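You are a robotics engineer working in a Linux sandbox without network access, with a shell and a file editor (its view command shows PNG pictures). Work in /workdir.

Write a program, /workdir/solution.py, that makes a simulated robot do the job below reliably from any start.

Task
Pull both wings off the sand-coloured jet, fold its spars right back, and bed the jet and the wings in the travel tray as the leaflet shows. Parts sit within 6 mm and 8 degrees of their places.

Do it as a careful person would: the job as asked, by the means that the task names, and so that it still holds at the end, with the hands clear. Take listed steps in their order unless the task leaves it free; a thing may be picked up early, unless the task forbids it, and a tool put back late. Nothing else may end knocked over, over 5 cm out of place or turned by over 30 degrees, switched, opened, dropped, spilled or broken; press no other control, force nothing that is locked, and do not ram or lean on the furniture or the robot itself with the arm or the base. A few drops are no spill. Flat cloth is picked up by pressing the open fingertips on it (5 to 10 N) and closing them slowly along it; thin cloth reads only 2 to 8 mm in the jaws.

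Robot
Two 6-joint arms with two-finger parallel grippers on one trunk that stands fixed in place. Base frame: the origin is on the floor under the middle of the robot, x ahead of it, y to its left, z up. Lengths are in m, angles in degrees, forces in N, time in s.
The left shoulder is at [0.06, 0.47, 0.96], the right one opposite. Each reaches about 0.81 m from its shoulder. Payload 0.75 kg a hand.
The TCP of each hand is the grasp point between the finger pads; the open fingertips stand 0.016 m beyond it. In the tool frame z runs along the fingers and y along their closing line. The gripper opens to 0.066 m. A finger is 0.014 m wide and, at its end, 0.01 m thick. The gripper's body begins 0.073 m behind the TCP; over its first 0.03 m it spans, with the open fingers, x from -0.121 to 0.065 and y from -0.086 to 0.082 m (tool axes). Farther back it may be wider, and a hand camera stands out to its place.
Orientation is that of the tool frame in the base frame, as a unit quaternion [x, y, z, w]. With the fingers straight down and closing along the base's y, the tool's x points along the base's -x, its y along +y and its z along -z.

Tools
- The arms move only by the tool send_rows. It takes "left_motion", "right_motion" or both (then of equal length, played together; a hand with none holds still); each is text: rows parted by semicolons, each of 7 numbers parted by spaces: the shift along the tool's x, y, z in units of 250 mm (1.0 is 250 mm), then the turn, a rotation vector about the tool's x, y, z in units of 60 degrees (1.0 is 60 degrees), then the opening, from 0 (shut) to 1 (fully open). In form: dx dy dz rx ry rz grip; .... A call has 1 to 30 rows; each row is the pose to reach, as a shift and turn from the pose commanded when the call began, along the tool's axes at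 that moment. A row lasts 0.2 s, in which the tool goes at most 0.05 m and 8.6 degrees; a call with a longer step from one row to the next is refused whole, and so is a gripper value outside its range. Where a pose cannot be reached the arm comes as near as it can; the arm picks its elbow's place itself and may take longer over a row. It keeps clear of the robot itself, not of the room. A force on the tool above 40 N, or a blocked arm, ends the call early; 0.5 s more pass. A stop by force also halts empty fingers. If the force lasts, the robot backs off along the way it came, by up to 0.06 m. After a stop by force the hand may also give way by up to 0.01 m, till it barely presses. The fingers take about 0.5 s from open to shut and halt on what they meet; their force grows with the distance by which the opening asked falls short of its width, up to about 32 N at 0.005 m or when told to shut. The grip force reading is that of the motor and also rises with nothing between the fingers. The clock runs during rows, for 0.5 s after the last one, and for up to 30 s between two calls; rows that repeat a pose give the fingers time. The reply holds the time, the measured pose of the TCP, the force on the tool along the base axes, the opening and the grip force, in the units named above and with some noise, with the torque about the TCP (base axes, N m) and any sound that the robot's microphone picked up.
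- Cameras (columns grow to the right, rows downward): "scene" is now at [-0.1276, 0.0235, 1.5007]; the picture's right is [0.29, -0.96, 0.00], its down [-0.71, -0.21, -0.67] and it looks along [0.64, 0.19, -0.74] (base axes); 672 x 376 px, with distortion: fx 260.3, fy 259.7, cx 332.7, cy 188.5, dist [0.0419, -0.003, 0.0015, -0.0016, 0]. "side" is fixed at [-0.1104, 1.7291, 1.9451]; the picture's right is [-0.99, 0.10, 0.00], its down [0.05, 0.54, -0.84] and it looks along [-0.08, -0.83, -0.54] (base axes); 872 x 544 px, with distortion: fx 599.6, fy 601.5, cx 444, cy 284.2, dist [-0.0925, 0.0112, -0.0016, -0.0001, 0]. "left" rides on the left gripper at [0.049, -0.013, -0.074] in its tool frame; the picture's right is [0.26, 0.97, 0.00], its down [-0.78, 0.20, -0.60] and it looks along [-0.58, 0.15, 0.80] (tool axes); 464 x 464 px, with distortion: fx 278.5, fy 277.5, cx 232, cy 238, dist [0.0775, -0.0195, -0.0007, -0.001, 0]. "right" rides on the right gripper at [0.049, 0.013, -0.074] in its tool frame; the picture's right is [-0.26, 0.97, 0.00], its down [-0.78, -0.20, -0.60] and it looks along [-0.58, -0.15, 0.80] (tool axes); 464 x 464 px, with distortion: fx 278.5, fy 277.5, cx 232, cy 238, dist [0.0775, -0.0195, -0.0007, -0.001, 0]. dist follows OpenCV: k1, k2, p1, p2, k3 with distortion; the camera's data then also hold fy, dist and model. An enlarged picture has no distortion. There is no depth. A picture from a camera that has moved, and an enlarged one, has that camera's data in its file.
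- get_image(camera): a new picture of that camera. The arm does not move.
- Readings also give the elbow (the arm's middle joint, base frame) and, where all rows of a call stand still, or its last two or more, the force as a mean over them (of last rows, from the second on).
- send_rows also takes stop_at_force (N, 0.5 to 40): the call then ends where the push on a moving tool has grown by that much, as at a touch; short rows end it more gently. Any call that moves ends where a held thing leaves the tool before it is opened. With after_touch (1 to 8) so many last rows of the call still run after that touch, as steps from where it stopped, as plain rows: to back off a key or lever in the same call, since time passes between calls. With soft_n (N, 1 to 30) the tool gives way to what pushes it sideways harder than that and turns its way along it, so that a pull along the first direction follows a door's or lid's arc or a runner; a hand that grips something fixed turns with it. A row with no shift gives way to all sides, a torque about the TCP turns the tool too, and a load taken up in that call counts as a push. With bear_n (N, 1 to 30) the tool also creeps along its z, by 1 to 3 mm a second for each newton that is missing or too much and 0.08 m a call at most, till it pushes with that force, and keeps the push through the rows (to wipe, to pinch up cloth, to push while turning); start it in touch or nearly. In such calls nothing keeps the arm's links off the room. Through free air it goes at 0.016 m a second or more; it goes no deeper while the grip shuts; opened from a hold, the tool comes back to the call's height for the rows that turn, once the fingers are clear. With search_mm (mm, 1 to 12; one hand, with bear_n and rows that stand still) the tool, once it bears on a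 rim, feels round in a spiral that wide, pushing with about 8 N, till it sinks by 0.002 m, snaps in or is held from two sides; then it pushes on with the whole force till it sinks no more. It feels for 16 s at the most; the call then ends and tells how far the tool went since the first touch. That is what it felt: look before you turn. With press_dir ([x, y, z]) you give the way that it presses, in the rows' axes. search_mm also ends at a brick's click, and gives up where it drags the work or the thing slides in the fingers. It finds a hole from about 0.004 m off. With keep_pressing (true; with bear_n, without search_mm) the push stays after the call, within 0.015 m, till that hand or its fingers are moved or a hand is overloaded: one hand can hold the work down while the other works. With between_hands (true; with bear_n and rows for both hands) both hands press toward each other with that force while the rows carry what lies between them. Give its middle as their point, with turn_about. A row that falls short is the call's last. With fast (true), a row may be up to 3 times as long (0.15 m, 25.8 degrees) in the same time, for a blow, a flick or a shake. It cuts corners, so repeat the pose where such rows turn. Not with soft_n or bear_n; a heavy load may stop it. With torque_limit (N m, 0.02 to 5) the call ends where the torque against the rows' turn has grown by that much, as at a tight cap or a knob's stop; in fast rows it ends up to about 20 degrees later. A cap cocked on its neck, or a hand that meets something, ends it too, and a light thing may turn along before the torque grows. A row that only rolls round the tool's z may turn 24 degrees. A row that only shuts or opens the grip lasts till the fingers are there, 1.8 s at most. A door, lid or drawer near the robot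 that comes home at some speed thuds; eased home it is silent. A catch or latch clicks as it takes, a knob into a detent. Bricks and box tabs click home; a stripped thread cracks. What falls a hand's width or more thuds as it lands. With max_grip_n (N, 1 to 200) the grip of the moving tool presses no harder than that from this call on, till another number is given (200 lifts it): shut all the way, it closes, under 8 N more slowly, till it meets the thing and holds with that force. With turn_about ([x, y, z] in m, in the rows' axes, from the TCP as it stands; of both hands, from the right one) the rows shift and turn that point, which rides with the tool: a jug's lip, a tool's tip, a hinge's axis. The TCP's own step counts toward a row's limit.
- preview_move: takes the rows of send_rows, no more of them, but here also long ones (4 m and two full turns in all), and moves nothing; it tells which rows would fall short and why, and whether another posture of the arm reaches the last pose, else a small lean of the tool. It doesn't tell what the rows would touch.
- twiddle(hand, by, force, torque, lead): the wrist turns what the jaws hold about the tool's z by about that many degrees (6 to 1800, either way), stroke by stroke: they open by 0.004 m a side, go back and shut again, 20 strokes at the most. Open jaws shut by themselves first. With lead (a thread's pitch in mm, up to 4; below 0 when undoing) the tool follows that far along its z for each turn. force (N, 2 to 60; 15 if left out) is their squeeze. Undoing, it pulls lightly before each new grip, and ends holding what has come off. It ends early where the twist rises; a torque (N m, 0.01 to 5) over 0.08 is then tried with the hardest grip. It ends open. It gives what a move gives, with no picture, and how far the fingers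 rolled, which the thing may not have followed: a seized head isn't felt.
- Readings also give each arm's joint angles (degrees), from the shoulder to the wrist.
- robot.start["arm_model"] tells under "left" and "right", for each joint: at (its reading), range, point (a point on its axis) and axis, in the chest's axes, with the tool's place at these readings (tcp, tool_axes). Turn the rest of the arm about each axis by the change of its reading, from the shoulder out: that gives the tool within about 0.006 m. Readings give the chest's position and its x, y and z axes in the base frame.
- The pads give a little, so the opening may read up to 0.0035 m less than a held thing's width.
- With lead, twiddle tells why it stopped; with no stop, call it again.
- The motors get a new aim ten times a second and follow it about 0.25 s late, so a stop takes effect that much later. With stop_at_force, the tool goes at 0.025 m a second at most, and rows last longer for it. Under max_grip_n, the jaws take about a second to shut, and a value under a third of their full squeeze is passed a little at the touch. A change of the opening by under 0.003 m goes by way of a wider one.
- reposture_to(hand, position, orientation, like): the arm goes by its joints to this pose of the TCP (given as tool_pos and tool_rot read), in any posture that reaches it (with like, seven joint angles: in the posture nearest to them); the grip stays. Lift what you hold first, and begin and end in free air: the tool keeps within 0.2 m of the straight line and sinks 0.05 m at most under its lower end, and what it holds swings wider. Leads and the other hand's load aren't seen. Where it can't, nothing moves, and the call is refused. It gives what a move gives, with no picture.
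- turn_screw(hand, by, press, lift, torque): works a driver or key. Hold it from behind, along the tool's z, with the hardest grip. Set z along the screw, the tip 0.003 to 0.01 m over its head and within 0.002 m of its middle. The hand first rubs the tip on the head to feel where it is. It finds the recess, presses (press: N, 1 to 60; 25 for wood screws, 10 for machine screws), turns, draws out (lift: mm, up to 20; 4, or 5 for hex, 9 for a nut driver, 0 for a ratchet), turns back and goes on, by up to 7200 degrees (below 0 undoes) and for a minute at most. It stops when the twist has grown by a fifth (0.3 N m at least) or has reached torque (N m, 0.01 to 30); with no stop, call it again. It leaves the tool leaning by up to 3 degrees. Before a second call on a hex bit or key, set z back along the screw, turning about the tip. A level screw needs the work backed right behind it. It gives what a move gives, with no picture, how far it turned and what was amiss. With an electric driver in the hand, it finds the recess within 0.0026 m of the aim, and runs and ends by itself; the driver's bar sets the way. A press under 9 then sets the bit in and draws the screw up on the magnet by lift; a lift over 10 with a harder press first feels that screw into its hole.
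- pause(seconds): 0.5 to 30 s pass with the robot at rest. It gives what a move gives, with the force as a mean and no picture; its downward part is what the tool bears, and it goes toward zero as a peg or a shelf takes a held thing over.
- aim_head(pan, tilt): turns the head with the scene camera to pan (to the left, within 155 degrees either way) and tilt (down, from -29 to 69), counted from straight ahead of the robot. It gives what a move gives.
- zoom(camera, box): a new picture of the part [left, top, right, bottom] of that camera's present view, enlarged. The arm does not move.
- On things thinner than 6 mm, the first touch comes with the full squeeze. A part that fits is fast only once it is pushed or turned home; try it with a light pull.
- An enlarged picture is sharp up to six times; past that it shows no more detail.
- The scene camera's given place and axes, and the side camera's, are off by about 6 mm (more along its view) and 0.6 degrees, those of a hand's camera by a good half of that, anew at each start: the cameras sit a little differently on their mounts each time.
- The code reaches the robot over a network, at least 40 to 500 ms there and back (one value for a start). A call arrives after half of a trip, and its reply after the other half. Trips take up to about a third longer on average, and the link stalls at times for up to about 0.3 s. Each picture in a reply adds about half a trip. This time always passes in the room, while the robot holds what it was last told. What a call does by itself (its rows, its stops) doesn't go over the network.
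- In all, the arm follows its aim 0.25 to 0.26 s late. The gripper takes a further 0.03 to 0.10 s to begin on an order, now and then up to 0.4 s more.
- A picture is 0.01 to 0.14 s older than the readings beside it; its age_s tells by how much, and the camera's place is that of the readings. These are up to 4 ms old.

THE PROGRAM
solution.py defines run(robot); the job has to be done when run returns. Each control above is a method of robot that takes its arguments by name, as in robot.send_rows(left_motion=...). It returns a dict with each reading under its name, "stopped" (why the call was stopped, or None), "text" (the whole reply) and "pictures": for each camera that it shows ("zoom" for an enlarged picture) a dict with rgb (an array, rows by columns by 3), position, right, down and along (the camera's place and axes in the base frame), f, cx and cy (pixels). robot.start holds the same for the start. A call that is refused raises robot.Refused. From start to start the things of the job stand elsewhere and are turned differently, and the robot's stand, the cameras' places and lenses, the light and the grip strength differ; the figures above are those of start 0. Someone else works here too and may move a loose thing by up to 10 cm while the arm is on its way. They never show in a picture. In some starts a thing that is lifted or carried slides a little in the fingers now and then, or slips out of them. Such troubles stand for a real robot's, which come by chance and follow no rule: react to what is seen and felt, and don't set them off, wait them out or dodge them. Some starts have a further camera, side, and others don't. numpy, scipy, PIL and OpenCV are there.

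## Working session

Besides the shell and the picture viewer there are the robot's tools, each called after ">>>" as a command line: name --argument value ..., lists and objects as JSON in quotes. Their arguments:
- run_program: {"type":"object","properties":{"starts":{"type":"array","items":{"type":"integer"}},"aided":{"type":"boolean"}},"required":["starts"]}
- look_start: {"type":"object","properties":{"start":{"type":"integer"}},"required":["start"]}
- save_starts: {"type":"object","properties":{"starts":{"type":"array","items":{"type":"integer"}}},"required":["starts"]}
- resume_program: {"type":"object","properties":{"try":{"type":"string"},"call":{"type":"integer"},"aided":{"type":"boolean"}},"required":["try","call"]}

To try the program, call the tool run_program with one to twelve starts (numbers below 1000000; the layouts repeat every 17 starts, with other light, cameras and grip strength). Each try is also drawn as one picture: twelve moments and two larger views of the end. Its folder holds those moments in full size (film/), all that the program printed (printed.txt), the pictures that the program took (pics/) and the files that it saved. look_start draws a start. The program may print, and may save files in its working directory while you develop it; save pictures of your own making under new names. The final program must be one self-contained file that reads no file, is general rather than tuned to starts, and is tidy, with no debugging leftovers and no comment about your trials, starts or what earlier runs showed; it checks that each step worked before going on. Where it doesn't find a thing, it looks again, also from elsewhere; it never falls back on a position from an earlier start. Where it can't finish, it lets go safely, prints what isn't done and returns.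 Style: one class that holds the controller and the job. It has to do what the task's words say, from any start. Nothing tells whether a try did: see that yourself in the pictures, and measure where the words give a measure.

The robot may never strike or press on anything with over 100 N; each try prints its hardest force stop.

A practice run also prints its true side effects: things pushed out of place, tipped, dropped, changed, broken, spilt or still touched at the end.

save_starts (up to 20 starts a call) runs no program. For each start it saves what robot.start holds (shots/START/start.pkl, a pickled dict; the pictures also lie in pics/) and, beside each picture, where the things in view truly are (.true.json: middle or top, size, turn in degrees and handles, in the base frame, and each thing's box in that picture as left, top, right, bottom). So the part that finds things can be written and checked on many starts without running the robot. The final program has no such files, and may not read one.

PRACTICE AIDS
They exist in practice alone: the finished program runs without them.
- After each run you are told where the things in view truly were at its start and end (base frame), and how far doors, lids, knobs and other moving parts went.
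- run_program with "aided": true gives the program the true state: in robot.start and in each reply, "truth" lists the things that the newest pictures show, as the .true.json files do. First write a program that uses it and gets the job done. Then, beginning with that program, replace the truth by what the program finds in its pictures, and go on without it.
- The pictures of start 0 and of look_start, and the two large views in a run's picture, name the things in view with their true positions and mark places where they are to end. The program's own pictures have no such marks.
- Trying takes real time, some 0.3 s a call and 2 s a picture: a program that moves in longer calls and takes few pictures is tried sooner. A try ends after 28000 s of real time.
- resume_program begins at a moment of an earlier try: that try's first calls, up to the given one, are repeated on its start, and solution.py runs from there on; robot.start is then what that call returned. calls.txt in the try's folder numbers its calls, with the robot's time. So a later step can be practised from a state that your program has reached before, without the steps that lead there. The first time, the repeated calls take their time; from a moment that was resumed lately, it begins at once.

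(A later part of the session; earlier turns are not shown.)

```bash
cd /workdir; ls; wc -l src/*.py; cat build.sh; cat src/00_head.py src/10_models.py
```

```text
build.sh
dev
pics
runs
shots
solution.py
src
start0
v
  254 src/00_head.py
  170 src/10_models.py
  241 src/20_vision.py
   92 src/30_grips.py
  188 src/40_robot.py
  168 src/50_look.py
  218 src/60_find.py
  210 src/70_plan.py
  241 src/80_skills.py
  106 src/90_job.py
 1888 total
#!/bin/sh
cd /workdir
if [ -n "$1" ]; then cat src/*.py dev/expbase.py dev/$1 > solution.py; else cat src/*.py > solution.py; fi
python3 -c "compile(open('solution.py').read(),'s','exec')"
"""Pack the model jet: wings off, spars back, jet and wings into the travel tray.

Lengths are in millimetres and poses are 4 x 4 matrices. The working frame is the board's: its
origin lies in the middle of the cutting mat, x points away from the robot, y to its left, z up.
Every picture is registered to the mat's grid and the tray, which also calibrates the arm that
took it. The parts are found and followed by matching their outlines in these pictures.
"""
from collections import Counter
from contextlib import suppress
from functools import lru_cache, partial
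from itertools import permutations, product
from types import SimpleNamespace as Record

import cv2
import numpy as np
from scipy.ndimage import gaussian_filter1d
from scipy.spatial import ConvexHull, cKDTree
from scipy.spatial.transform import Rotation

UP = np.array([0.0, 0.0, 1.0])
MOST_STEPS = 22
JOLTS = np.vstack([np.eye(6), -np.eye(6)]) * (10, 10, 10, 10, 10, 8)


# ---------------------------------------------------------------- poses

def shift(x=0.0, y=0.0, z=0.0):
    pose = np.eye(4)
    pose[:3, 3] = x, y, z
    return pose


def turn(axis, degrees):
    pose = np.eye(4)
    i, j = {"x": (1, 2), "y": (2, 0), "z": (0, 1)}[axis]
    pose[i, i] = pose[j, j] = np.cos(np.radians(degrees))
    pose[j, i] = np.sin(np.radians(degrees))
    pose[i, j] = -pose[j, i]
    return pose


def frame(axes, origin):
    pose = np.eye(4)
    pose[:3, :3], pose[:3, 3] = axes, origin
    return pose


def inverse(pose):
    return frame(pose[:3, :3].T, -pose[:3, 3] @ pose[:3, :3])


def place(pose, points):
    return np.asarray(points, float) @ pose[:3, :3].T + pose[:3, 3]


def unit(vectors):
    return vectors / (np.linalg.norm(vectors, axis=-1, keepdims=True) + 1e-12)


def nudge(pose, step):
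    """Shift a pose by step[:3] and turn it about its own origin by step[3:] (degrees)."""
    spin = Rotation.from_rotvec(step[3:], degrees=True).as_matrix()
    return frame(spin @ pose[:3, :3], pose[:3, 3] + step[:3])


def gap(start, goal):
    """The step that nudges start onto goal."""
    spin = Rotation.from_matrix(goal[:3, :3] @ start[:3, :3].T).as_rotvec(degrees=True)
    return np.r_[goal[:3, 3] - start[:3, 3], spin]


def apart(start, goal):
    """Distance and angle between two poses."""
    return np.linalg.norm(gap(start, goal).reshape(2, 3), axis=1)


def heading(pose):
    return np.degrees(np.arctan2(pose[1, 0], pose[0, 0]))


def levelled(pose):
    return shift(*pose[:3, 3]) @ turn("z", heading(pose))


def lean(pose):
    """How far a pose's z axis is from the vertical."""
    return np.degrees(np.arccos(min(1.0, abs(pose[2, 2]))))


# ---------------------------------------------------------------- the arms

UPPER_ARM, FOREARM, WRIST, ELBOW_SET = 305.94, 300.0, 200.0, 11.31
JOINT_LOW = np.array([-120, -90, 26, -110, 8, -168])
JOINT_HIGH = np.array([120, 66, 165, 110, 122, 168])
FULL_OPENING, FINGERTIP = 66.0, 16.0
DOWN = turn("y", 180)
STAND_FRONT, STAND_TOP = 174.0, 844.0

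# By how much friction holds each joint back from its command, turning back and turning onward.
JOINT_LAG = np.array([[-0.15, -1.8, -0.75, -0.12, -0.1, -0.15], [0.13, -0.25, -0.1, 0.15, 0.2, 0.15]])
JOINT_CLOSE = np.array([0.04, 0.05, 0.07, 0.15, 0.12, 0.2])

# Spread of an arm's unknown errors: its foot's pose, joint zeros, tool shift and joint slack.
ARM_SPREAD = np.r_[8, 8, 8, 0.3, 0.3, 0.7, 0.7, 1, 1.2, 3, 3, 3, 3, 2, 2,
                   0.12, 0.2, 0.2, 0.4, 0.4, 0.4]


def forward(joints):
    """The tool's pose, seen from the shoulder."""
    waist, shoulder, elbow, roll, pitch, twist = joints
    return (turn("z", waist) @ turn("y", shoulder + ELBOW_SET) @ shift(z=UPPER_ARM)
            @ turn("y", elbow - ELBOW_SET) @ shift(z=FOREARM)
            @ turn("z", roll) @ turn("y", pitch) @ turn("z", twist) @ shift(z=WRIST))


def backward(poses):
    """The joints for tool poses seen from the shoulder; out of reach, the arm is stretched."""
    x, y, z = np.moveaxis(poses[..., :3, 3] - WRIST * poses[..., :3, 2], -1, 0)
    bend = np.arccos(np.clip((x * x + y * y + z * z - UPPER_ARM ** 2 - FOREARM ** 2)
                             / (2 * UPPER_ARM * FOREARM), -1, 1))
    rise = np.arctan2(np.hypot(x, y), z) - np.arctan2(FOREARM * np.sin(bend),
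                                                      UPPER_ARM + FOREARM * np.cos(bend))
    waist = np.arctan2(y, x)
    along = np.stack([np.cos(waist) * np.sin(rise + bend), np.sin(waist) * np.sin(rise + bend),
                      np.cos(rise + bend)], -1)
    across = np.stack([-np.sin(waist), np.cos(waist), 0 * waist], -1)
    rest = np.stack([np.cross(across, along), across, along], -2) @ poses[..., :3, :3]
    joints = [waist, rise, bend, np.arctan2(rest[..., 1, 2], rest[..., 0, 2]),
              np.arccos(np.clip(rest[..., 2, 2], -1, 1)), np.arctan2(rest[..., 2, 1], -rest[..., 2, 0])]
    return np.degrees(np.stack(joints, -1)) + [0, -ELBOW_SET, ELBOW_SET, 0, 0, 0]


def parking(side):
    return shift(260, side * 470, 1040) @ DOWN


def tool_at(tips, along, closing):
    """The tool's pose from its fingertips' place, the fingers' direction and their closing line."""
    along = unit(along)
    closing = unit(closing - along * (closing @ along))
    return frame(np.c_[np.cross(closing, along), closing, along], tips - FINGERTIP * along)


def slanted(bearing, angle):
    """The direction that leans by an angle from the vertical toward a bearing."""
    return (turn("z", bearing) @ turn("y", angle))[:3, 2]


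# ---------------------------------------------------------------- shapes

def edges(chain, channel, spacing=5.0, closed=False, inside=None, facing=None):
    """Samples along a chain of edges. The channel is brighter on the chain's left, seen from
    above, or on the side of the point inside; with facing, the chain shows from that side only."""
    chain = np.array(list(chain) + list(chain[:1]) * closed, float)
    points, tangents = [], []
    for start, end in zip(chain[:-1], chain[1:]):
        count = max(1, round(np.linalg.norm(end - start) / spacing))
        points.append(start + np.outer((np.arange(count) + 0.5) / count, end - start))
        tangents.append(np.tile(unit(end - start), (count, 1)))
    points, tangents = np.vstack(points), np.vstack(tangents)
    inward = np.cross(UP, tangents) if inside is None else unit(np.array(inside) - points)
    return Record(channel=channel, points=points, tangents=tangents, inward=inward,
                  facing=np.zeros_like(points) + (0 if facing is None else facing))


def merged(groups):
    """Join edge samples into one group for each channel."""
    return [Record(channel=channel, **{key: np.vstack([vars(group)[key] for group in groups
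                                                       if group.channel == channel])
                                       for key in ("points", "tangents", "inward", "facing")})
            for channel in sorted({group.channel for group in groups})]


def moved(pose, groups):
    axes = pose[:3, :3].T
    return [Record(channel=group.channel, points=place(pose, group.points),
                   tangents=group.tangents @ axes, inward=group.inward @ axes,
                   facing=group.facing @ axes) for group in groups]


def solid(corners):
    """A convex solid: its corners, its face planes and points spread over its skin."""
    corners = np.array(corners, float)
    hull = ConvexHull(corners)
    skin = []
    for triangle in corners[hull.simplices]:
        count = int(np.linalg.norm(triangle - np.roll(triangle, 1, 0), axis=1).max() / 4) + 1
        a, b = np.triu_indices(count + 1)
        skin.append(np.c_[a, b - a, count - b] @ triangle / count)
    skin = np.vstack(skin)
    skin = skin[np.unique(np.round(skin / 3.5), axis=0, return_index=True)[1]]
    return Record(corners=corners, planes=np.unique(hull.equations.round(4), axis=0),
                  skin=np.vstack([skin, corners]))


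def prism(outline, bottom, top):
    return solid([(x, y, z) for x, y in outline for z in (bottom, top)])


def block(xs, ys, zs):
    return solid(list(product(xs, ys, zs)))


def rectangle(xs, ys, z):
    return [(xs[0], ys[0], z), (xs[1], ys[0], z), (xs[1], ys[1], z), (xs[0], ys[1], z)]


def depth(solids, points):
    """How far points lie outside the nearest of some solids (below zero: inside)."""
    return np.min([(points @ each.planes[:, :3].T + each.planes[:, 3]).max(-1)
                   for each in solids], axis=0)


def hidden(solids, points, eye, margin):
    """Which points the solids, grown by the margin, hide from the eye."""
    result = np.zeros(len(points), bool)
    rays = eye - points
    start = 7.0 / np.linalg.norm(rays, axis=1)
    for each in solids:
        height = points @ each.planes[:, :3].T + each.planes[:, 3] - margin
        slope = rays @ each.planes[:, :3].T + 1e-9
        crossing = -height / slope
        enter = np.where(slope < 0, crossing, -np.inf).max(1)
        leave = np.where(slope > 0, crossing, np.inf).min(1)
        result |= np.maximum(enter, start) < np.minimum(leave, 1)
    return result


MIRROR = np.diag([-1.0, 1, 1, 1])


def carried(pose, solids):
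    """Solids moved or mirrored by a pose."""
    return [Record(corners=place(pose, each.corners), skin=place(pose, each.skin),
                   planes=each.planes @ inverse(pose)) for each in solids]


def both_sides(solids):
    return solids + carried(MIRROR, solids)


def skin_of(pose, solids):
    return place(pose, np.vstack([each.skin for each in solids]))


def clearance(pose, solids, points):
    """How far some solids at a pose stay from the points, up to 30 mm."""
    local = place(inverse(pose), points)
    least = 30.0
    for each in solids:
        near = ((local > each.corners.min(0) - least) & (local < each.corners.max(0) + least)).all(1)
        if near.any():
            least = min(least, depth([each], local[near]).min())
    return least

# The cutting mat; the top and the near edge of the table under it; the wall on the right.
MAT, MAT_COLOUR = np.array([168.0, 428.0]), np.array([79.0, 89.0, 104.0])
TABLE, TABLE_EDGE, WALL = -10.0, -205.0, -635.0
MAT_EDGES = [edges(rectangle((-168, 168), (-428, 428), 0)[::-1], "warm", 8, closed=True)]
GRID = merged([edges([(x, -410, 0), (x, 410, 0)], "line", 12) for x in [*range(-150, 151, 20), 162]]
              + [edges([(-150, y, 0), (150, y, 0)], "line", 12)
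                 for y in [*range(-410, 411, 20), -422, 422]])

# The tray, about its middle on the mat. The jet's nose and the wings' tips point along its y.
TRAY, TRAY_ON_MAT = np.array([123.0, 205.0]), shift(-20, -215)
TRAY_FLOOR, TRAY_RIM, BED_HEIGHT = 7.0, 27.0, 18.0
BED_OUTLINE = [(98, 66.8), (103.3, 197.6), (77.6, 183.1), (37, 80), (77.8, 64.9)]
TRAY_WALLS = ([block((-123, 123), (end * 201, end * 205), (0, TRAY_RIM)) for end in (-1, 1)]
              + both_sides([block((119, 123), (-205, 205), (0, TRAY_RIM))]))
TRAY_SOLIDS = TRAY_WALLS + both_sides(
    [block((32, 108), (88, 96.5), (0, BED_HEIGHT)), block((60, 110), (159, 167.5), (0, BED_HEIGHT))]
    + [block((x - 3, x + 3), (y - 3, y + 3), (0, 25)) for x, y in
       ((35.5, 92.3), (104.8, 92.3), (63.2, 163.2), (106.9, 163.2), (60.7, 67))])
TRAY_SPACE = [block((-123, 123), (-205, 205), (0, TRAY_RIM))]
TRAY_PLAN = [(rectangle((-127, 127), (-209, 209), 0), 1), (rectangle((-112, 112), (-194, 194), 0), -0.15)]
JET_BED = shift(z=TRAY_FLOOR)
WING_BEDS = {side: shift(side * 70.4, 131.2, BED_HEIGHT + 2.5) @ turn("z", side * 90)
             for side in (-1, 1)}

# The room behind the tray, where the leaflet stands.
LEAFLET_SPACE = [solid([(x, y, z) for y in (-420, 90) for x, z in
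                        ((205, -10), (270, 275), (420, 275), (420, -10))])]


def tray_edges():
    def on_floor(outline):
        return [(x, y, 6.5) for x, y in outline]
    half = [edges(on_floor(BED_OUTLINE), "light", 4, closed=True),
            edges(on_floor([(118.7, 200), (118.7, -200)]), "warm", 6, facing=(-1, 0, 0)),
            edges(on_floor([(0, 200), (118, 200)]), "warm", 6, facing=(0, -1, 0)),
            edges(on_floor([(118, -201), (0, -201)]), "warm", 6, facing=(0, 1, 0)),
            edges([(119, 202.8, 25.7), (0, 202.8, 25.7)], "warm", 6, facing=(0, -1, 0)),
            edges(rectangle((39.5, 61.5), (-74, -39.4), 13.5), "light", 5, closed=True),
            edges([(0, 74, 13.5), (12.7, 74, 13.5), (12.7, 100.5, 13.5), (0, 100.5, 13.5)], "light", 5)]
    return merged(half + moved(MIRROR, half))


TRAY_EDGES = tray_edges()

# The jet, about the middle of its footprint: x to starboard, y forward.
DECK = [(23.8, -80.7, 51.5), (46.1, -67.8, 51.8), (52.6, -59.3, 52.4), (68.5, -19.1, 49.5),
        (35.7, 58.8, 47.8), (15.9, 58.8, 48.6)]
TAILPLANE = [(x, y, 37.3) for x, y in ((47.7, -166.5), (55.1, -180.8), (102.1, -189), (111, -181.6),
                                       (108.7, -173), (49, -106.1))]
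JET_PATCHES = [[(10.7, 45.5, 58.6), (0, 45.4, 61)], [(39.3, -113.3, 46.1), (27.4, -84.8, 47.5)],
               [(9.1, -182.3, 40.1), (17.1, -155.5, 43)],
               [(18.8, 1, 53), (28.6, 1, 53), (28.6, -9.7, 53), (18.8, -9.7, 53), (18.8, 1, 53)],
               [(21.3, 45.7, 50.7), (28.1, 45.7, 50.7), (28.1, 26, 52.1), (21.3, 26, 52.1),
                (21.3, 45.7, 50.7)]]
JET_SEAMS = [[(42.3, -20, 53), (42.3, -62, 52.7)], [(23.2, -38, 53.3), (23.2, -76, 52.5)],
             [(24, -37, 52.8), (57, -37.8, 52.2)], [(24, -55.9, 52.8), (50, -55.8, 52.2)],
             [(0, -95.1, 49.8), (26, -95.1, 49)]]
JET_SOLIDS = (
    [solid([(side * x, y, z) for side in (-1, 1) for x, y, top in DECK[1:5] for z in (42, top + 1)]),
     solid([(side * x, y, z) for side in (-1, 1) for x, y, z in
            ((46, -165, 20), (46, -165, 40), (46, -60, 47), (14, -60, 54), (40, -60, 20),
             (35, 50, 22), (35, 50, 45), (9, -186, 40), (9, -186, 36))]),
     solid([(side * x, y, z) for side in (-1, 1) for x, y, z in
            ((6, -55, 53), (15, 47, 52), (8, 47, 64), (6, 85, 69), (6, 118, 65), (15, 125, 45),
             (15, 47, 35), (10, 47, 28), (10, 125, 28), (8, 160, 44), (8, 160, 30), (1, 190, 33))]),
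     block((-5, 5), (80, 94), (0, 30))]
    + both_sides([solid([(x, y, z + rise) for x, y, z in TAILPLANE for rise in (-1.5, 1.5)]),
                  solid([(x + side, y, z) for side in (-2, 2) for x, y, z in
                         ((28.4, -108, 50), (28, -170, 44), (35, -190, 100), (35, -168, 100))]),
                  block((46, 55), (-68, -48), (0, 40))]))


def jet_edges():
    half = ([edges(chain, "warm", 4) for chain in (DECK, TAILPLANE, *JET_PATCHES)]
            + [edges(seam, "seam", 5) for seam in JET_SEAMS])
    return merged(half + moved(MIRROR, half))


JET_EDGES = jet_edges()
JET_PLAN = [(rectangle((-75, 75), (-100, 190), 0), -0.4)] + [
    (place(mirror, outline), 1) for mirror in (np.eye(4), MIRROR)
    for outline in ([(0, -185, 0), (22, -160, 0), *DECK, (0, 45, 0)], TAILPLANE)]

# The starboard fin's root, and the starboard spar about its pivot; it folds clockwise.
FIN = shift(28.4, 0, 50) @ turn("y", 7.5)
WHEELS = [(0, 87, 0), (-50.5, -57, 0), (50.5, -57, 0)]
SPAR_PIVOT, SPAR_FOLD = (56.0, -43.0, 47.0), 48.0
SPAR = [(2, -10.9), (59.8, -20.1), (63.2, -4.1), (8, 11.1)]
SPAR_TOUCH, SPAR_FRONT = (50.0, -0.5, 0.0), np.array([0.265, 0.964, 0.0])
SPAR_SOLIDS = [prism(SPAR, -2, 2)]
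SPAR_EDGES = [edges([(x, y, 1.3) for x, y in SPAR], "light", 3)]

# The starboard wing, about its middle, in the jet's axes. Its edges are sharp, its top is
# sand-coloured with dark seams, and its underside is plain grey.
WING = [(-66.6, -27.3), (67.8, -32.6), (58.8, -12.7), (51.1, -6.9), (-51.8, 33.3), (-67.0, -9.0)]
WING_SEAMS = [[(-50, 25.5), (49.6, -11)], [(-62, -12.1), (57, -22.7)], [(-55, -4.2), (-38, -5.3)],
              [(-31.8, -8), (-31.8, -26)], [(-15.4, -9), (-16, -17)], [(8, -14), (8.7, -28)],
              [(49.8, -12), (52.3, -27)]]
WING_SOLIDS = [solid([(x, y, 0) for x, y in WING]
                     + [(0.9 * x, 0.6 * y - 3, z) for x, y in WING for z in (-2.5, 2.5)])]
WING_EDGES = merged(
    [edges([(x, y, 0) for x, y in WING], channel, 4, True, (0, -10, 0), (0, 0, face))
     for channel, face in (("warm", 1), ("light", -1))]
    + [edges([(x, y, 1.2) for x, y in seam], "seam", 4, facing=UP) for seam in WING_SEAMS])
WING_FACE = np.array([(x, y, 0) for x, y in product(range(-64, 65, 5), range(-32, 33, 5))
                      if cv2.pointPolygonTest(np.float32(WING), (x, y), True) > 2], float)
WING_SWEEP, WING_ON_MAT, WING_ON_SPAR = 11.7, 2.5, shift(64, -13)
SIDES = {-1: "port", 1: "starboard"}


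def handed(side):
    """Makes a starboard part into that of the given side."""
    return MIRROR if side < 0 else np.eye(4)


def spar_frame(side, angle):
    return handed(side) @ shift(*SPAR_PIVOT) @ turn("z", -angle)


def new_tray(pose):
    return Record(name="tray", pose=pose, solids=TRAY_SOLIDS, edges=TRAY_EDGES)


def new_jet(pose, spars):
    solids = [each for side in SIDES for each in carried(spar_frame(side, spars[side]), SPAR_SOLIDS)]
    return Record(name="jet", pose=pose, spars=spars, solids=JET_SOLIDS + solids, edges=JET_EDGES)


def new_wing(side, pose):
    return Record(name=SIDES[side] + " wing", side=side, pose=pose,
                  solids=carried(handed(side), WING_SOLIDS), edges=moved(handed(side), WING_EDGES))


# The hand, in the tool's frame.
FINGER = [solid([(x, y, z) for z, back, front, thickness in
                 ((FINGERTIP, -7, 7, 9), (-50, -32, 26, 30), (-73, -32, 26, 30))
                 for x in (back, front) for y in (0, thickness)])]
HAND_BODY = [block((-30, 22), (-86, 86), (-73, -99)), block((-45, 30), (-38, 38), (-99, -215)),
             block((-121, -45), (-24, 24), (-93, -138))]
HAND_CAMERA = [block((22, 65), (-30, -2), (-68, -100))]


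@lru_cache(maxsize=None)
def hand_solids(side, opening):
    """The two fingers, then the rest of the left (side 1) or the right hand."""
    across = np.diag([1.0, -1, 1, 1])
    finger = carried(shift(y=opening / 2), FINGER)
    return (finger + carried(across, finger) + HAND_BODY
            + (HAND_CAMERA if side > 0 else carried(across, HAND_CAMERA)))


@lru_cache(maxsize=None)
def hand_points(side, opening):
    solids = hand_solids(side, opening)
    return np.vstack([each.corners for each in solids] + [skin_of(np.eye(4), solids)[::25]])


def finger_edges(opening):
    """The fingers' outline as the hand's camera sees it, in the tool's frame."""
    groups = []
    for side in (-1, 1):
        def at(x, y, z):
            return x, side * (opening / 2 + y), z
        inside = at(0, 6, -5)
        groups += [edges([at(3.5, 0, 16), at(-3.5, 0, 16)], "dark", 1.5, inside=inside),
                   edges([at(-5.6, 0.2, 14), at(-18.5, 3.8, -22)], "dark", 3, inside=inside),
                   edges([at(5.3, 2.9, 13.7), at(10.6, 14.4, -12.5)], "dark", 3, inside=inside)]
    return merged(groups)
```

```bash
cd /workdir; cat src/20_vision.py src/30_grips.py
```

```text
# ---------------------------------------------------------------- pictures

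def read_view(picture):
    """A picture with its lens and its camera's reported pose."""
    left, _, right = np.linalg.svd(np.array([picture[key] for key in ("right", "down", "along")]).T)
    return Record(rgb=picture["rgb"].astype(np.float32), screens=[],
                  size=np.array(picture["rgb"].shape[1::-1]),
                  pose=frame(left @ right, 1000 * np.array(picture["position"])),
                  focus=np.array([picture["f"], picture.get("fy", picture["f"])]),
                  middle=np.array([picture["cx"], picture["cy"]]),
                  bend=np.array(picture.get("dist", [0.0] * 5), float))


def colour_gains(view):
    """The gains that give the mat its own colour, or None where too little of it shows."""
    points = plan_points((0, 210), (160, 210), 0, 8).reshape(-1, 3)
    colours = sample(cv2.blur(view.rgb, (3, 3)), project(view, points[shown(view, points)]))
    colours = colours[colours.min(1) > 45]
    if len(colours) < 300:
        return None
    blueness = colours[:, 2] / colours[:, 0]
    return MAT_COLOUR / np.median(colours[blueness > np.percentile(blueness, 95) - 0.2], axis=0)


def develop(view, gains):
    """Work out the channels in which edges and colours are looked for."""
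    rgb = view.rgb * np.float32(gains)
    red, green, blue = cv2.split(rgb)
    soft = cv2.GaussianBlur(green, (0, 0), 1.0)
    floor, roof = (cv2.morphologyEx(soft, kind, np.ones((9, 9)))
                   for kind in (cv2.MORPH_OPEN, cv2.MORPH_CLOSE))
    view.yellow = cv2.GaussianBlur((green - blue) / (green + blue + 20), (0, 0), 1.5)
    mat = cv2.dilate(cv2.morphologyEx(view.yellow, cv2.MORPH_OPEN, np.ones((5, 5))),
                     np.ones((5, 5))) < -0.038
    glare = np.clip((cv2.blur(view.rgb[..., 1], (3, 3)) - 235) / 15, 0, 1)
    view.sand = np.clip(np.minimum((view.yellow - 0.058) / 0.02, (soft - 45) / 15), glare - 1, 1)
    view.grey = np.clip(np.minimum((0.022 - view.yellow) / 0.012, (floor - 125) / 25), -1, 1 - glare / 2)
    view.line = np.minimum(1.5 * (soft - floor) / (floor + 15), 0.8) * mat
    view.seam = np.minimum(0.8 * (roof - soft) / (roof + 15), 0.15) * (view.yellow > 0.03)
    view.light, view.dark = green / 150, -np.log(rgb.mean(2) + 8) / 2
    view.warm = np.maximum(((red + green) / 2 - blue) / 70, 1.7 * glare - 1)


def project(view, points):
    local = place(inverse(view.pose), points)
    x, y = np.moveaxis(local[..., :2] / np.maximum(local[..., 2:], 1.0), -1, 0)
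    k1, k2, p1, p2, _ = view.bend
    r2 = np.minimum(x * x + y * y, 2.2)
    grow = 1 + k1 * r2 + k2 * r2 * r2
    return np.stack([x * grow + 2 * p1 * x * y + p2 * (r2 + 2 * x * x),
                     y * grow + 2 * p2 * x * y + p1 * (r2 + 2 * y * y)], -1) * view.focus + view.middle


def rays(view, pixels):
    flat = (np.reshape(pixels, (-1, 1, 2)) - view.middle) / view.focus
    flat = cv2.undistortPoints(flat, np.eye(3), view.bend)[:, 0]
    return unit(np.c_[flat, np.ones(len(flat))] @ view.pose[:3, :3].T)


def sample(image, pixels):
    flat = pixels.reshape(-1, 2).astype(np.float32)
    padded = np.pad(flat, ((0, 1000 - len(flat) % 1000), (0, 0))).reshape(-1, 1000, 2)
    values = cv2.remap(image, padded, None, cv2.INTER_LINEAR)
    return values.reshape(-1, *image.shape[2:])[:len(flat)].reshape(pixels.shape[:-1] + image.shape[2:])


def plan_points(middle, half, height, cell):
    """A square raster of points at one height; its columns run along x and its rows along y."""
    xs, ys = (np.arange(-reach, reach + 1e-6, cell) + centre for centre, reach in zip(middle, half))
    return np.stack([*np.meshgrid(xs, ys), np.full((len(ys), len(xs)), float(height))], -1)


def shown(view, points, screens=(), margin=1.5):
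    """Which points are in the picture and behind none of the screens, given as (pose, solids)."""
    pixels = project(view, points)
    seen = ((pixels > 3) & (pixels < view.size - 4)).all(1)
    seen &= (points - view.pose[:3, 3]) @ view.pose[:3, 2] > 20
    for pose, solids in [*view.screens, *screens]:
        into = inverse(pose)
        seen[seen] = ~hidden(solids, place(into, points[seen]), place(into, view.pose[:3, 3]), margin)
    return seen


def visible(view, groups, pose, screens=(), margin=1.5, backdrops=(), within=np.inf):
    """The samples of a model at this pose that the view shows, in the model's frame. An
    outline does not show against the backdrops, which are as light as the model."""
    result, eye = [], view.pose[:3, 3]
    for group, there in zip(groups, moved(pose, groups)):
        keep = ((eye - there.points) * there.facing).sum(1) >= 0
        keep &= np.linalg.norm(eye - there.points, axis=1) < within
        if keep.any():
            keep[keep] = shown(view, there.points[keep], screens, margin)
        if backdrops and group.channel != "seam":
            keep[keep] = shown(view, 2 * there.points[keep] - eye, backdrops, margin)
        if keep.any():
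            result.append(Record(channel=group.channel, **{
                key: vars(group)[key][keep] for key in ("points", "tangents", "inward", "facing")}))
    return result


def unscreened(view, screens):
    """The picture's mask: one where none of the screens shows, and zero elsewhere."""
    mask = np.ones(view.size[::-1], np.float32)
    for pose, solids in [*view.screens, *screens]:
        for each in solids:
            points = place(pose, each.skin[::len(each.skin) // 300 + 1])
            points = np.vstack([points, place(pose, each.corners)])
            points = points[(points - view.pose[:3, 3]) @ view.pose[:3, 2] > 15]
            if len(points) > 2:
                cv2.fillConvexPoly(mask, cv2.convexHull(project(view, points).astype(np.int32)), 0)
    return cv2.erode(mask, np.ones((7, 7)))


def match(view, group, reach):
    """Look across each edge sample, up to reach (mm), for its edge in the picture. Gives the
    planes through the camera in which the edges lie, their strengths and the mm in a pixel."""
    pixels = project(view, group.points)
    along = unit(project(view, group.points + group.tangents) - pixels)
    across = along[:, ::-1] * (-1, 1)
    sideways = ((project(view, group.points + group.inward) - pixels) * across).sum(1)
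    across *= np.where(sideways < 0, -1, 1)[:, None]
    grain = (group.points - view.pose[:3, 3]) @ view.pose[:3, 2] / view.focus[0]
    limit = np.maximum(reach / grain, 2.0)
    if group.channel == "line":
        limit = np.minimum(limit, 9 * np.abs(sideways))
    steps = np.arange(-np.ceil(limit.max()) - 2, np.ceil(limit.max()) + 2.1, 0.5)
    line = pixels[:, None] + across[:, None] * steps[:, None]
    profile = sum(sample(vars(view)[group.channel], line + along[:, None] * k) for k in (-1.5, 0, 1.5))
    if group.channel in ("line", "seam"):
        answer = gaussian_filter1d(profile, 1, axis=1) * (np.abs(sideways) > 0.4)[:, None]
    else:
        answer = gaussian_filter1d(profile, 2, axis=1, order=1) * 3
    peaks = (answer >= np.roll(answer, 1, 1)) & (answer > np.roll(answer, -1, 1))
    nearness = 1 - 0.5 * (steps / limit[:, None]) ** 2
    worth = np.minimum(answer, 0.6 + 0.2 * answer) * peaks * nearness * (nearness > 0.5)
    best = np.clip(worth.argmax(1), 1, len(steps) - 2)
    before, peak, after = (answer[np.arange(len(best)), best + k] for k in (-1, 0, 1))
    offset = steps[best] + np.clip(0.25 * (after - before) / (2 * peak - before - after + 1e-9), -1, 1)
    found = pixels + across * offset[:, None]
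    planes = unit(np.cross(rays(view, found), rays(view, found + along)))
    return planes, np.clip((peak - 0.1) / 0.2, 0, 1) * (worth.max(1) > 0), grain


def align(pose, sightings, prior, spread, reaches):
    """Fit a model's pose to its visible edges in some views, given as (view, samples) pairs.
    Gives the pose, what the pictures tell of it (an information matrix) and each sample's fit."""
    belief = np.linalg.inv(spread)
    told, support = np.zeros((6, 6)), np.zeros(0)
    for reach in reaches:
        found = [(own.points, np.broadcast_to(view.pose[:3, 3], own.points.shape),
                  *match(view, there, reach))
                 for view, groups in sightings for own, there in zip(groups, moved(pose, groups))]
        if not found:
            break
        points, eyes, planes, strength, grain = (np.concatenate(column) for column in zip(*found))
        noise = np.hypot(0.5, 0.6 * grain)
        for _ in range(4):
            there = place(pose, points)
            miss = ((there - eyes) * planes).sum(1)
            slopes = np.c_[planes, np.radians(np.cross(there - pose[:3, 3], planes))]
            weight = strength / (1 + (miss / np.maximum(reach / 3, noise)) ** 2) ** 2
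            weight = weight / noise ** 2 * min(0.5, 40 / (strength.sum() + 1))
            told = (slopes * weight[:, None]).T @ slopes
            pull = slopes.T @ (weight * miss) + belief @ gap(prior, pose)
            pose = nudge(pose, -np.linalg.solve(told + belief, pull))
        support = strength * np.exp(-0.5 * (miss / (1.5 * noise)) ** 2)
    return Record(pose=pose, told=told, support=support,
                  score=support.mean() if len(support) else 0.0)


def grid_turn(view):
    """The turn of a camera (a rotation vector) that makes the lines on the mat square."""
    ends = cv2.createLineSegmentDetector().detect(view.rgb[..., 1].astype(np.uint8))[0]
    ends = np.zeros((0, 2, 2)) if ends is None else ends.reshape(-1, 2, 2).astype(float)
    length = np.linalg.norm(ends[:, 0] - ends[:, 1], axis=1)
    keep = (length > 12) & (sample(view.yellow, ends.mean(1)) < -0.025) if len(ends) else []
    if np.sum(keep) < 15:
        return None
    planes = unit(np.cross(rays(view, ends[keep, 0]), rays(view, ends[keep, 1])))
    length = length[keep]
    trials = Rotation.from_rotvec(list(product(np.arange(-10, 10.1), repeat=3)), degrees=True)
    miss = np.abs(trials.as_matrix()[:, :2] @ planes.T).min(1)
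    best = trials[int((np.exp(-0.5 * (miss / 0.015) ** 2) @ length).argmax())]
    for _ in range(8):
        turned = best.apply(planes)
        axes = np.eye(3)[np.abs(turned[:, :2]).argmin(1)]
        miss, slopes = (turned * axes).sum(1), np.cross(turned, axes)
        weighted = slopes.T * length * np.exp(-0.5 * (miss / 0.01) ** 2)
        best = Rotation.from_rotvec(-np.linalg.solve(weighted @ slopes + 0.1 * np.eye(3),
                                                     weighted @ miss)) * best
    return best.as_rotvec(degrees=True)


def paint(shapes, half, cell, ground=0.0):
    """A plan of some outlines, each given with its value, about the origin."""
    plan = np.full((2 * int(half[1] / cell) + 1, 2 * int(half[0] / cell) + 1), ground, np.float32)
    for outline, value in shapes:
        corners = np.array(outline, float)[:, :2] / cell + np.array(plan.shape[::-1]) // 2
        cv2.fillPoly(plan, [np.round(corners * 16).astype(np.int32)], value, shift=4)
    return plan


def search(evidence, shapes, height, count, angles=range(0, 360, 6)):
    """Level poses at one height where some outlines best cover the evidence in some views,
    given as (view, picture) pairs. Gives (score, pose) pairs, the best first."""
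    middle, half, cell = np.array([20, 20]), np.array([380, 600]), 4
    points = plan_points(middle, half, height, cell)
    plan = sum(sample(picture, project(view, points)) for view, picture in evidence)
    reach = max(np.linalg.norm(np.array(outline)[:, :2], axis=1).max() for outline, _ in shapes) + cell
    found = []
    for angle in angles:
        pattern = paint([(place(turn("z", angle), outline), value) for outline, value in shapes],
                        (reach, reach), cell)
        _, score, _, corner = cv2.minMaxLoc(cv2.matchTemplate(plan, pattern, cv2.TM_CCORR))
        spot = middle - half + cell * (np.array(corner) + len(pattern) // 2)
        found.append((score, shift(*spot, height) @ turn("z", angle)))
    best = []
    for score, pose in sorted(found, key=lambda pair: -pair[0]):
        if len(best) < count and all((apart(pose, other) > (15, 13)).any() for _, other in best):
            best.append((score, pose))
    return best


def find_board(view):
    """The board's rough pose in a wide view whose camera is given in the robot's base frame."""
    middle, half, cell = np.array([520, 0]), np.array([420, 720]), 6
    shapes = [(rectangle((-168, 168), (-428, 428), 0), -0.35),
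              (rectangle((-143, 103), (-420, -10), 0), 0.5),
              (rectangle((-133, 93), (-410, -20), 0), -0.1)]
    best = (-1.0, None)
    for height in range(640, 861, 10):
        plan = sample(np.clip(view.warm, -0.4, 0.4), project(view, plan_points(middle, half, height, cell)))
        for angle in range(-12, 13, 3):
            pattern = paint([(place(turn("z", angle), outline), value) for outline, value in shapes],
                            MAT + 30, cell, 0.3)
            _, score, _, corner = cv2.minMaxLoc(cv2.matchTemplate(plan, pattern, cv2.TM_CCOEFF_NORMED))
            spot = middle - half + cell * (np.array(corner) + np.array(pattern.shape[::-1]) // 2)
            best = max(best, (score, shift(*spot, height) @ turn("z", angle)), key=lambda pair: pair[0])
    return best



# ---------------------------------------------------------------- grips and resting places

STATIONS, OUTWARD = (-30, -20, -8, 5, 22), (-42, -30)
PITCHES, HARDEST = (*OUTWARD, -15, 0, 10, 18, 25, 33, 40, 47), 200.0


def wing_grips(side, face, room, stations, pitches=PITCHES):
    """Grips across a wing's chord, coming at its top (face 1) or its underside, with some room
    beyond its edges. The fingertips are at a station along its span, and the hand is pitched to its
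    root. As the wing tapers, it is the fingers' corners on the root's side that must pass its edges."""
    span, chord = (handed(side) @ turn("z", -WING_SWEEP))[:3, :2].T
    grips = []
    for station, pitch, way in product(stations, pitches, (-1, 1)):
        sine, cosine = np.sin(np.radians(pitch)), np.cos(np.radians(pitch))
        raised = 10 * max(0, -sine)
        bite = min(room, 4.5 + raised)
        tips = place(handed(side), (station, -8.5 - 0.21 * station, face * (5 * abs(sine) - bite)))
        width = 43.3 - 0.467 * station
        grips.append(Record(key=(side, station, pitch, way), width=width, force=20.0,
                            pose=tool_at(tips, sine * span - face * cosine * UP, way * chord),
                            opening=min(FULL_OPENING, width + 16),
                            cost=(pitch / 40) ** 2 + ((station + 8) / 35) ** 2
                            + 12 * (bite - raised < 1.5)))
    return grips


def changed(grip, **changes):
    return Record(**{**vars(grip), **changes})


def pulling_grips(side):
    """Hard grips on a wing at the jet, with the hand leaning away from the jet."""
    return [changed(grip, force=HARDEST) for grip in wing_grips(side, 1, 12, STATIONS, OUTWARD)]


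def spar_grips(side, angle):
    """Grips across a bare spar, with the hand leaning away from the jet."""
    seat = spar_frame(side, angle) @ WING_ON_SPAR @ shift(y=9) @ handed(side)
    return [changed(grip, pose=seat @ grip.pose, width=18.3, opening=40.0, force=HARDEST)
            for grip in wing_grips(side, 1, 12, [-19], OUTWARD)]


def fin_grips():
    """Grips low on the jet's fins. They bear its weight best with the hand pitched to the tail."""
    grips = []
    for side, way, (pitch, y, z, cost) in product(SIDES, (-1, 1), (
            (-20, -158, -2, 2.5), (0, -148, -4, 1.5), (20, -142, -3, 0.8), (35, -137, -2, 0),
            (45, -136, -1, 0.1))):
        fin = handed(side) @ FIN
        along = fin[:3, :3] @ -slanted(-90, pitch)
        grips.append(Record(key=(0, side, pitch, way), width=2.2, force=HARDEST, opening=26.0,
                            pose=tool_at(place(fin, (0, y, z)), along, way * side * fin[:3, 0]),
                            cost=cost + (way < 0)))
    return grips


def spots_on_mat(feet, height):
    """Level poses all over the mat at which some feet stand on it."""
    poses = np.array([shift(x, y, height) @ turn("z", angle) for x, y, angle in
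                      product(range(-160, 141, 20), range(0, 401, 20), range(0, 360, 15))])
    return poses[(np.abs(spread_over(poses, feet)[..., :2]) < MAT - 8).all((1, 2))]


def spread_over(poses, points):
    """The points of a thing at each of many poses."""
    return np.asarray(points, float) @ poses[:, :3, :3].transpose(0, 2, 1) + poses[:, None, :3, 3]


def fingertips(pose, opening):
    return place(pose, rectangle((-5, 5), (-opening / 2 - 7, opening / 2 + 7), FINGERTIP))


def corners_of(thing):
    return np.vstack([each.corners for each in thing.solids])


def cheapest_chain(cost, final):
    """The cheapest chain of (option, spot) pairs, picking and putting by turns, from spot 0 to a
    spot with a final cost. The cost of each option at each spot is given; each leg adds its own."""
    values = [final]
    for _ in range(3):
        onward = (cost + values[-1]).min(1, keepdims=True)
        values.append(np.minimum(final, (cost + onward).min(0) + 2.5))
    chain, spot = [], 0
    while np.isfinite(values[-1][spot]) and values.pop()[spot] < final[spot]:
        option = int((cost[:, spot] + (cost + values[-1]).min(1)).argmin())
        chain.append((option, spot))
        spot = int((cost[option] + values[-1]).argmin())
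        chain.append((option, spot))
    return chain
```

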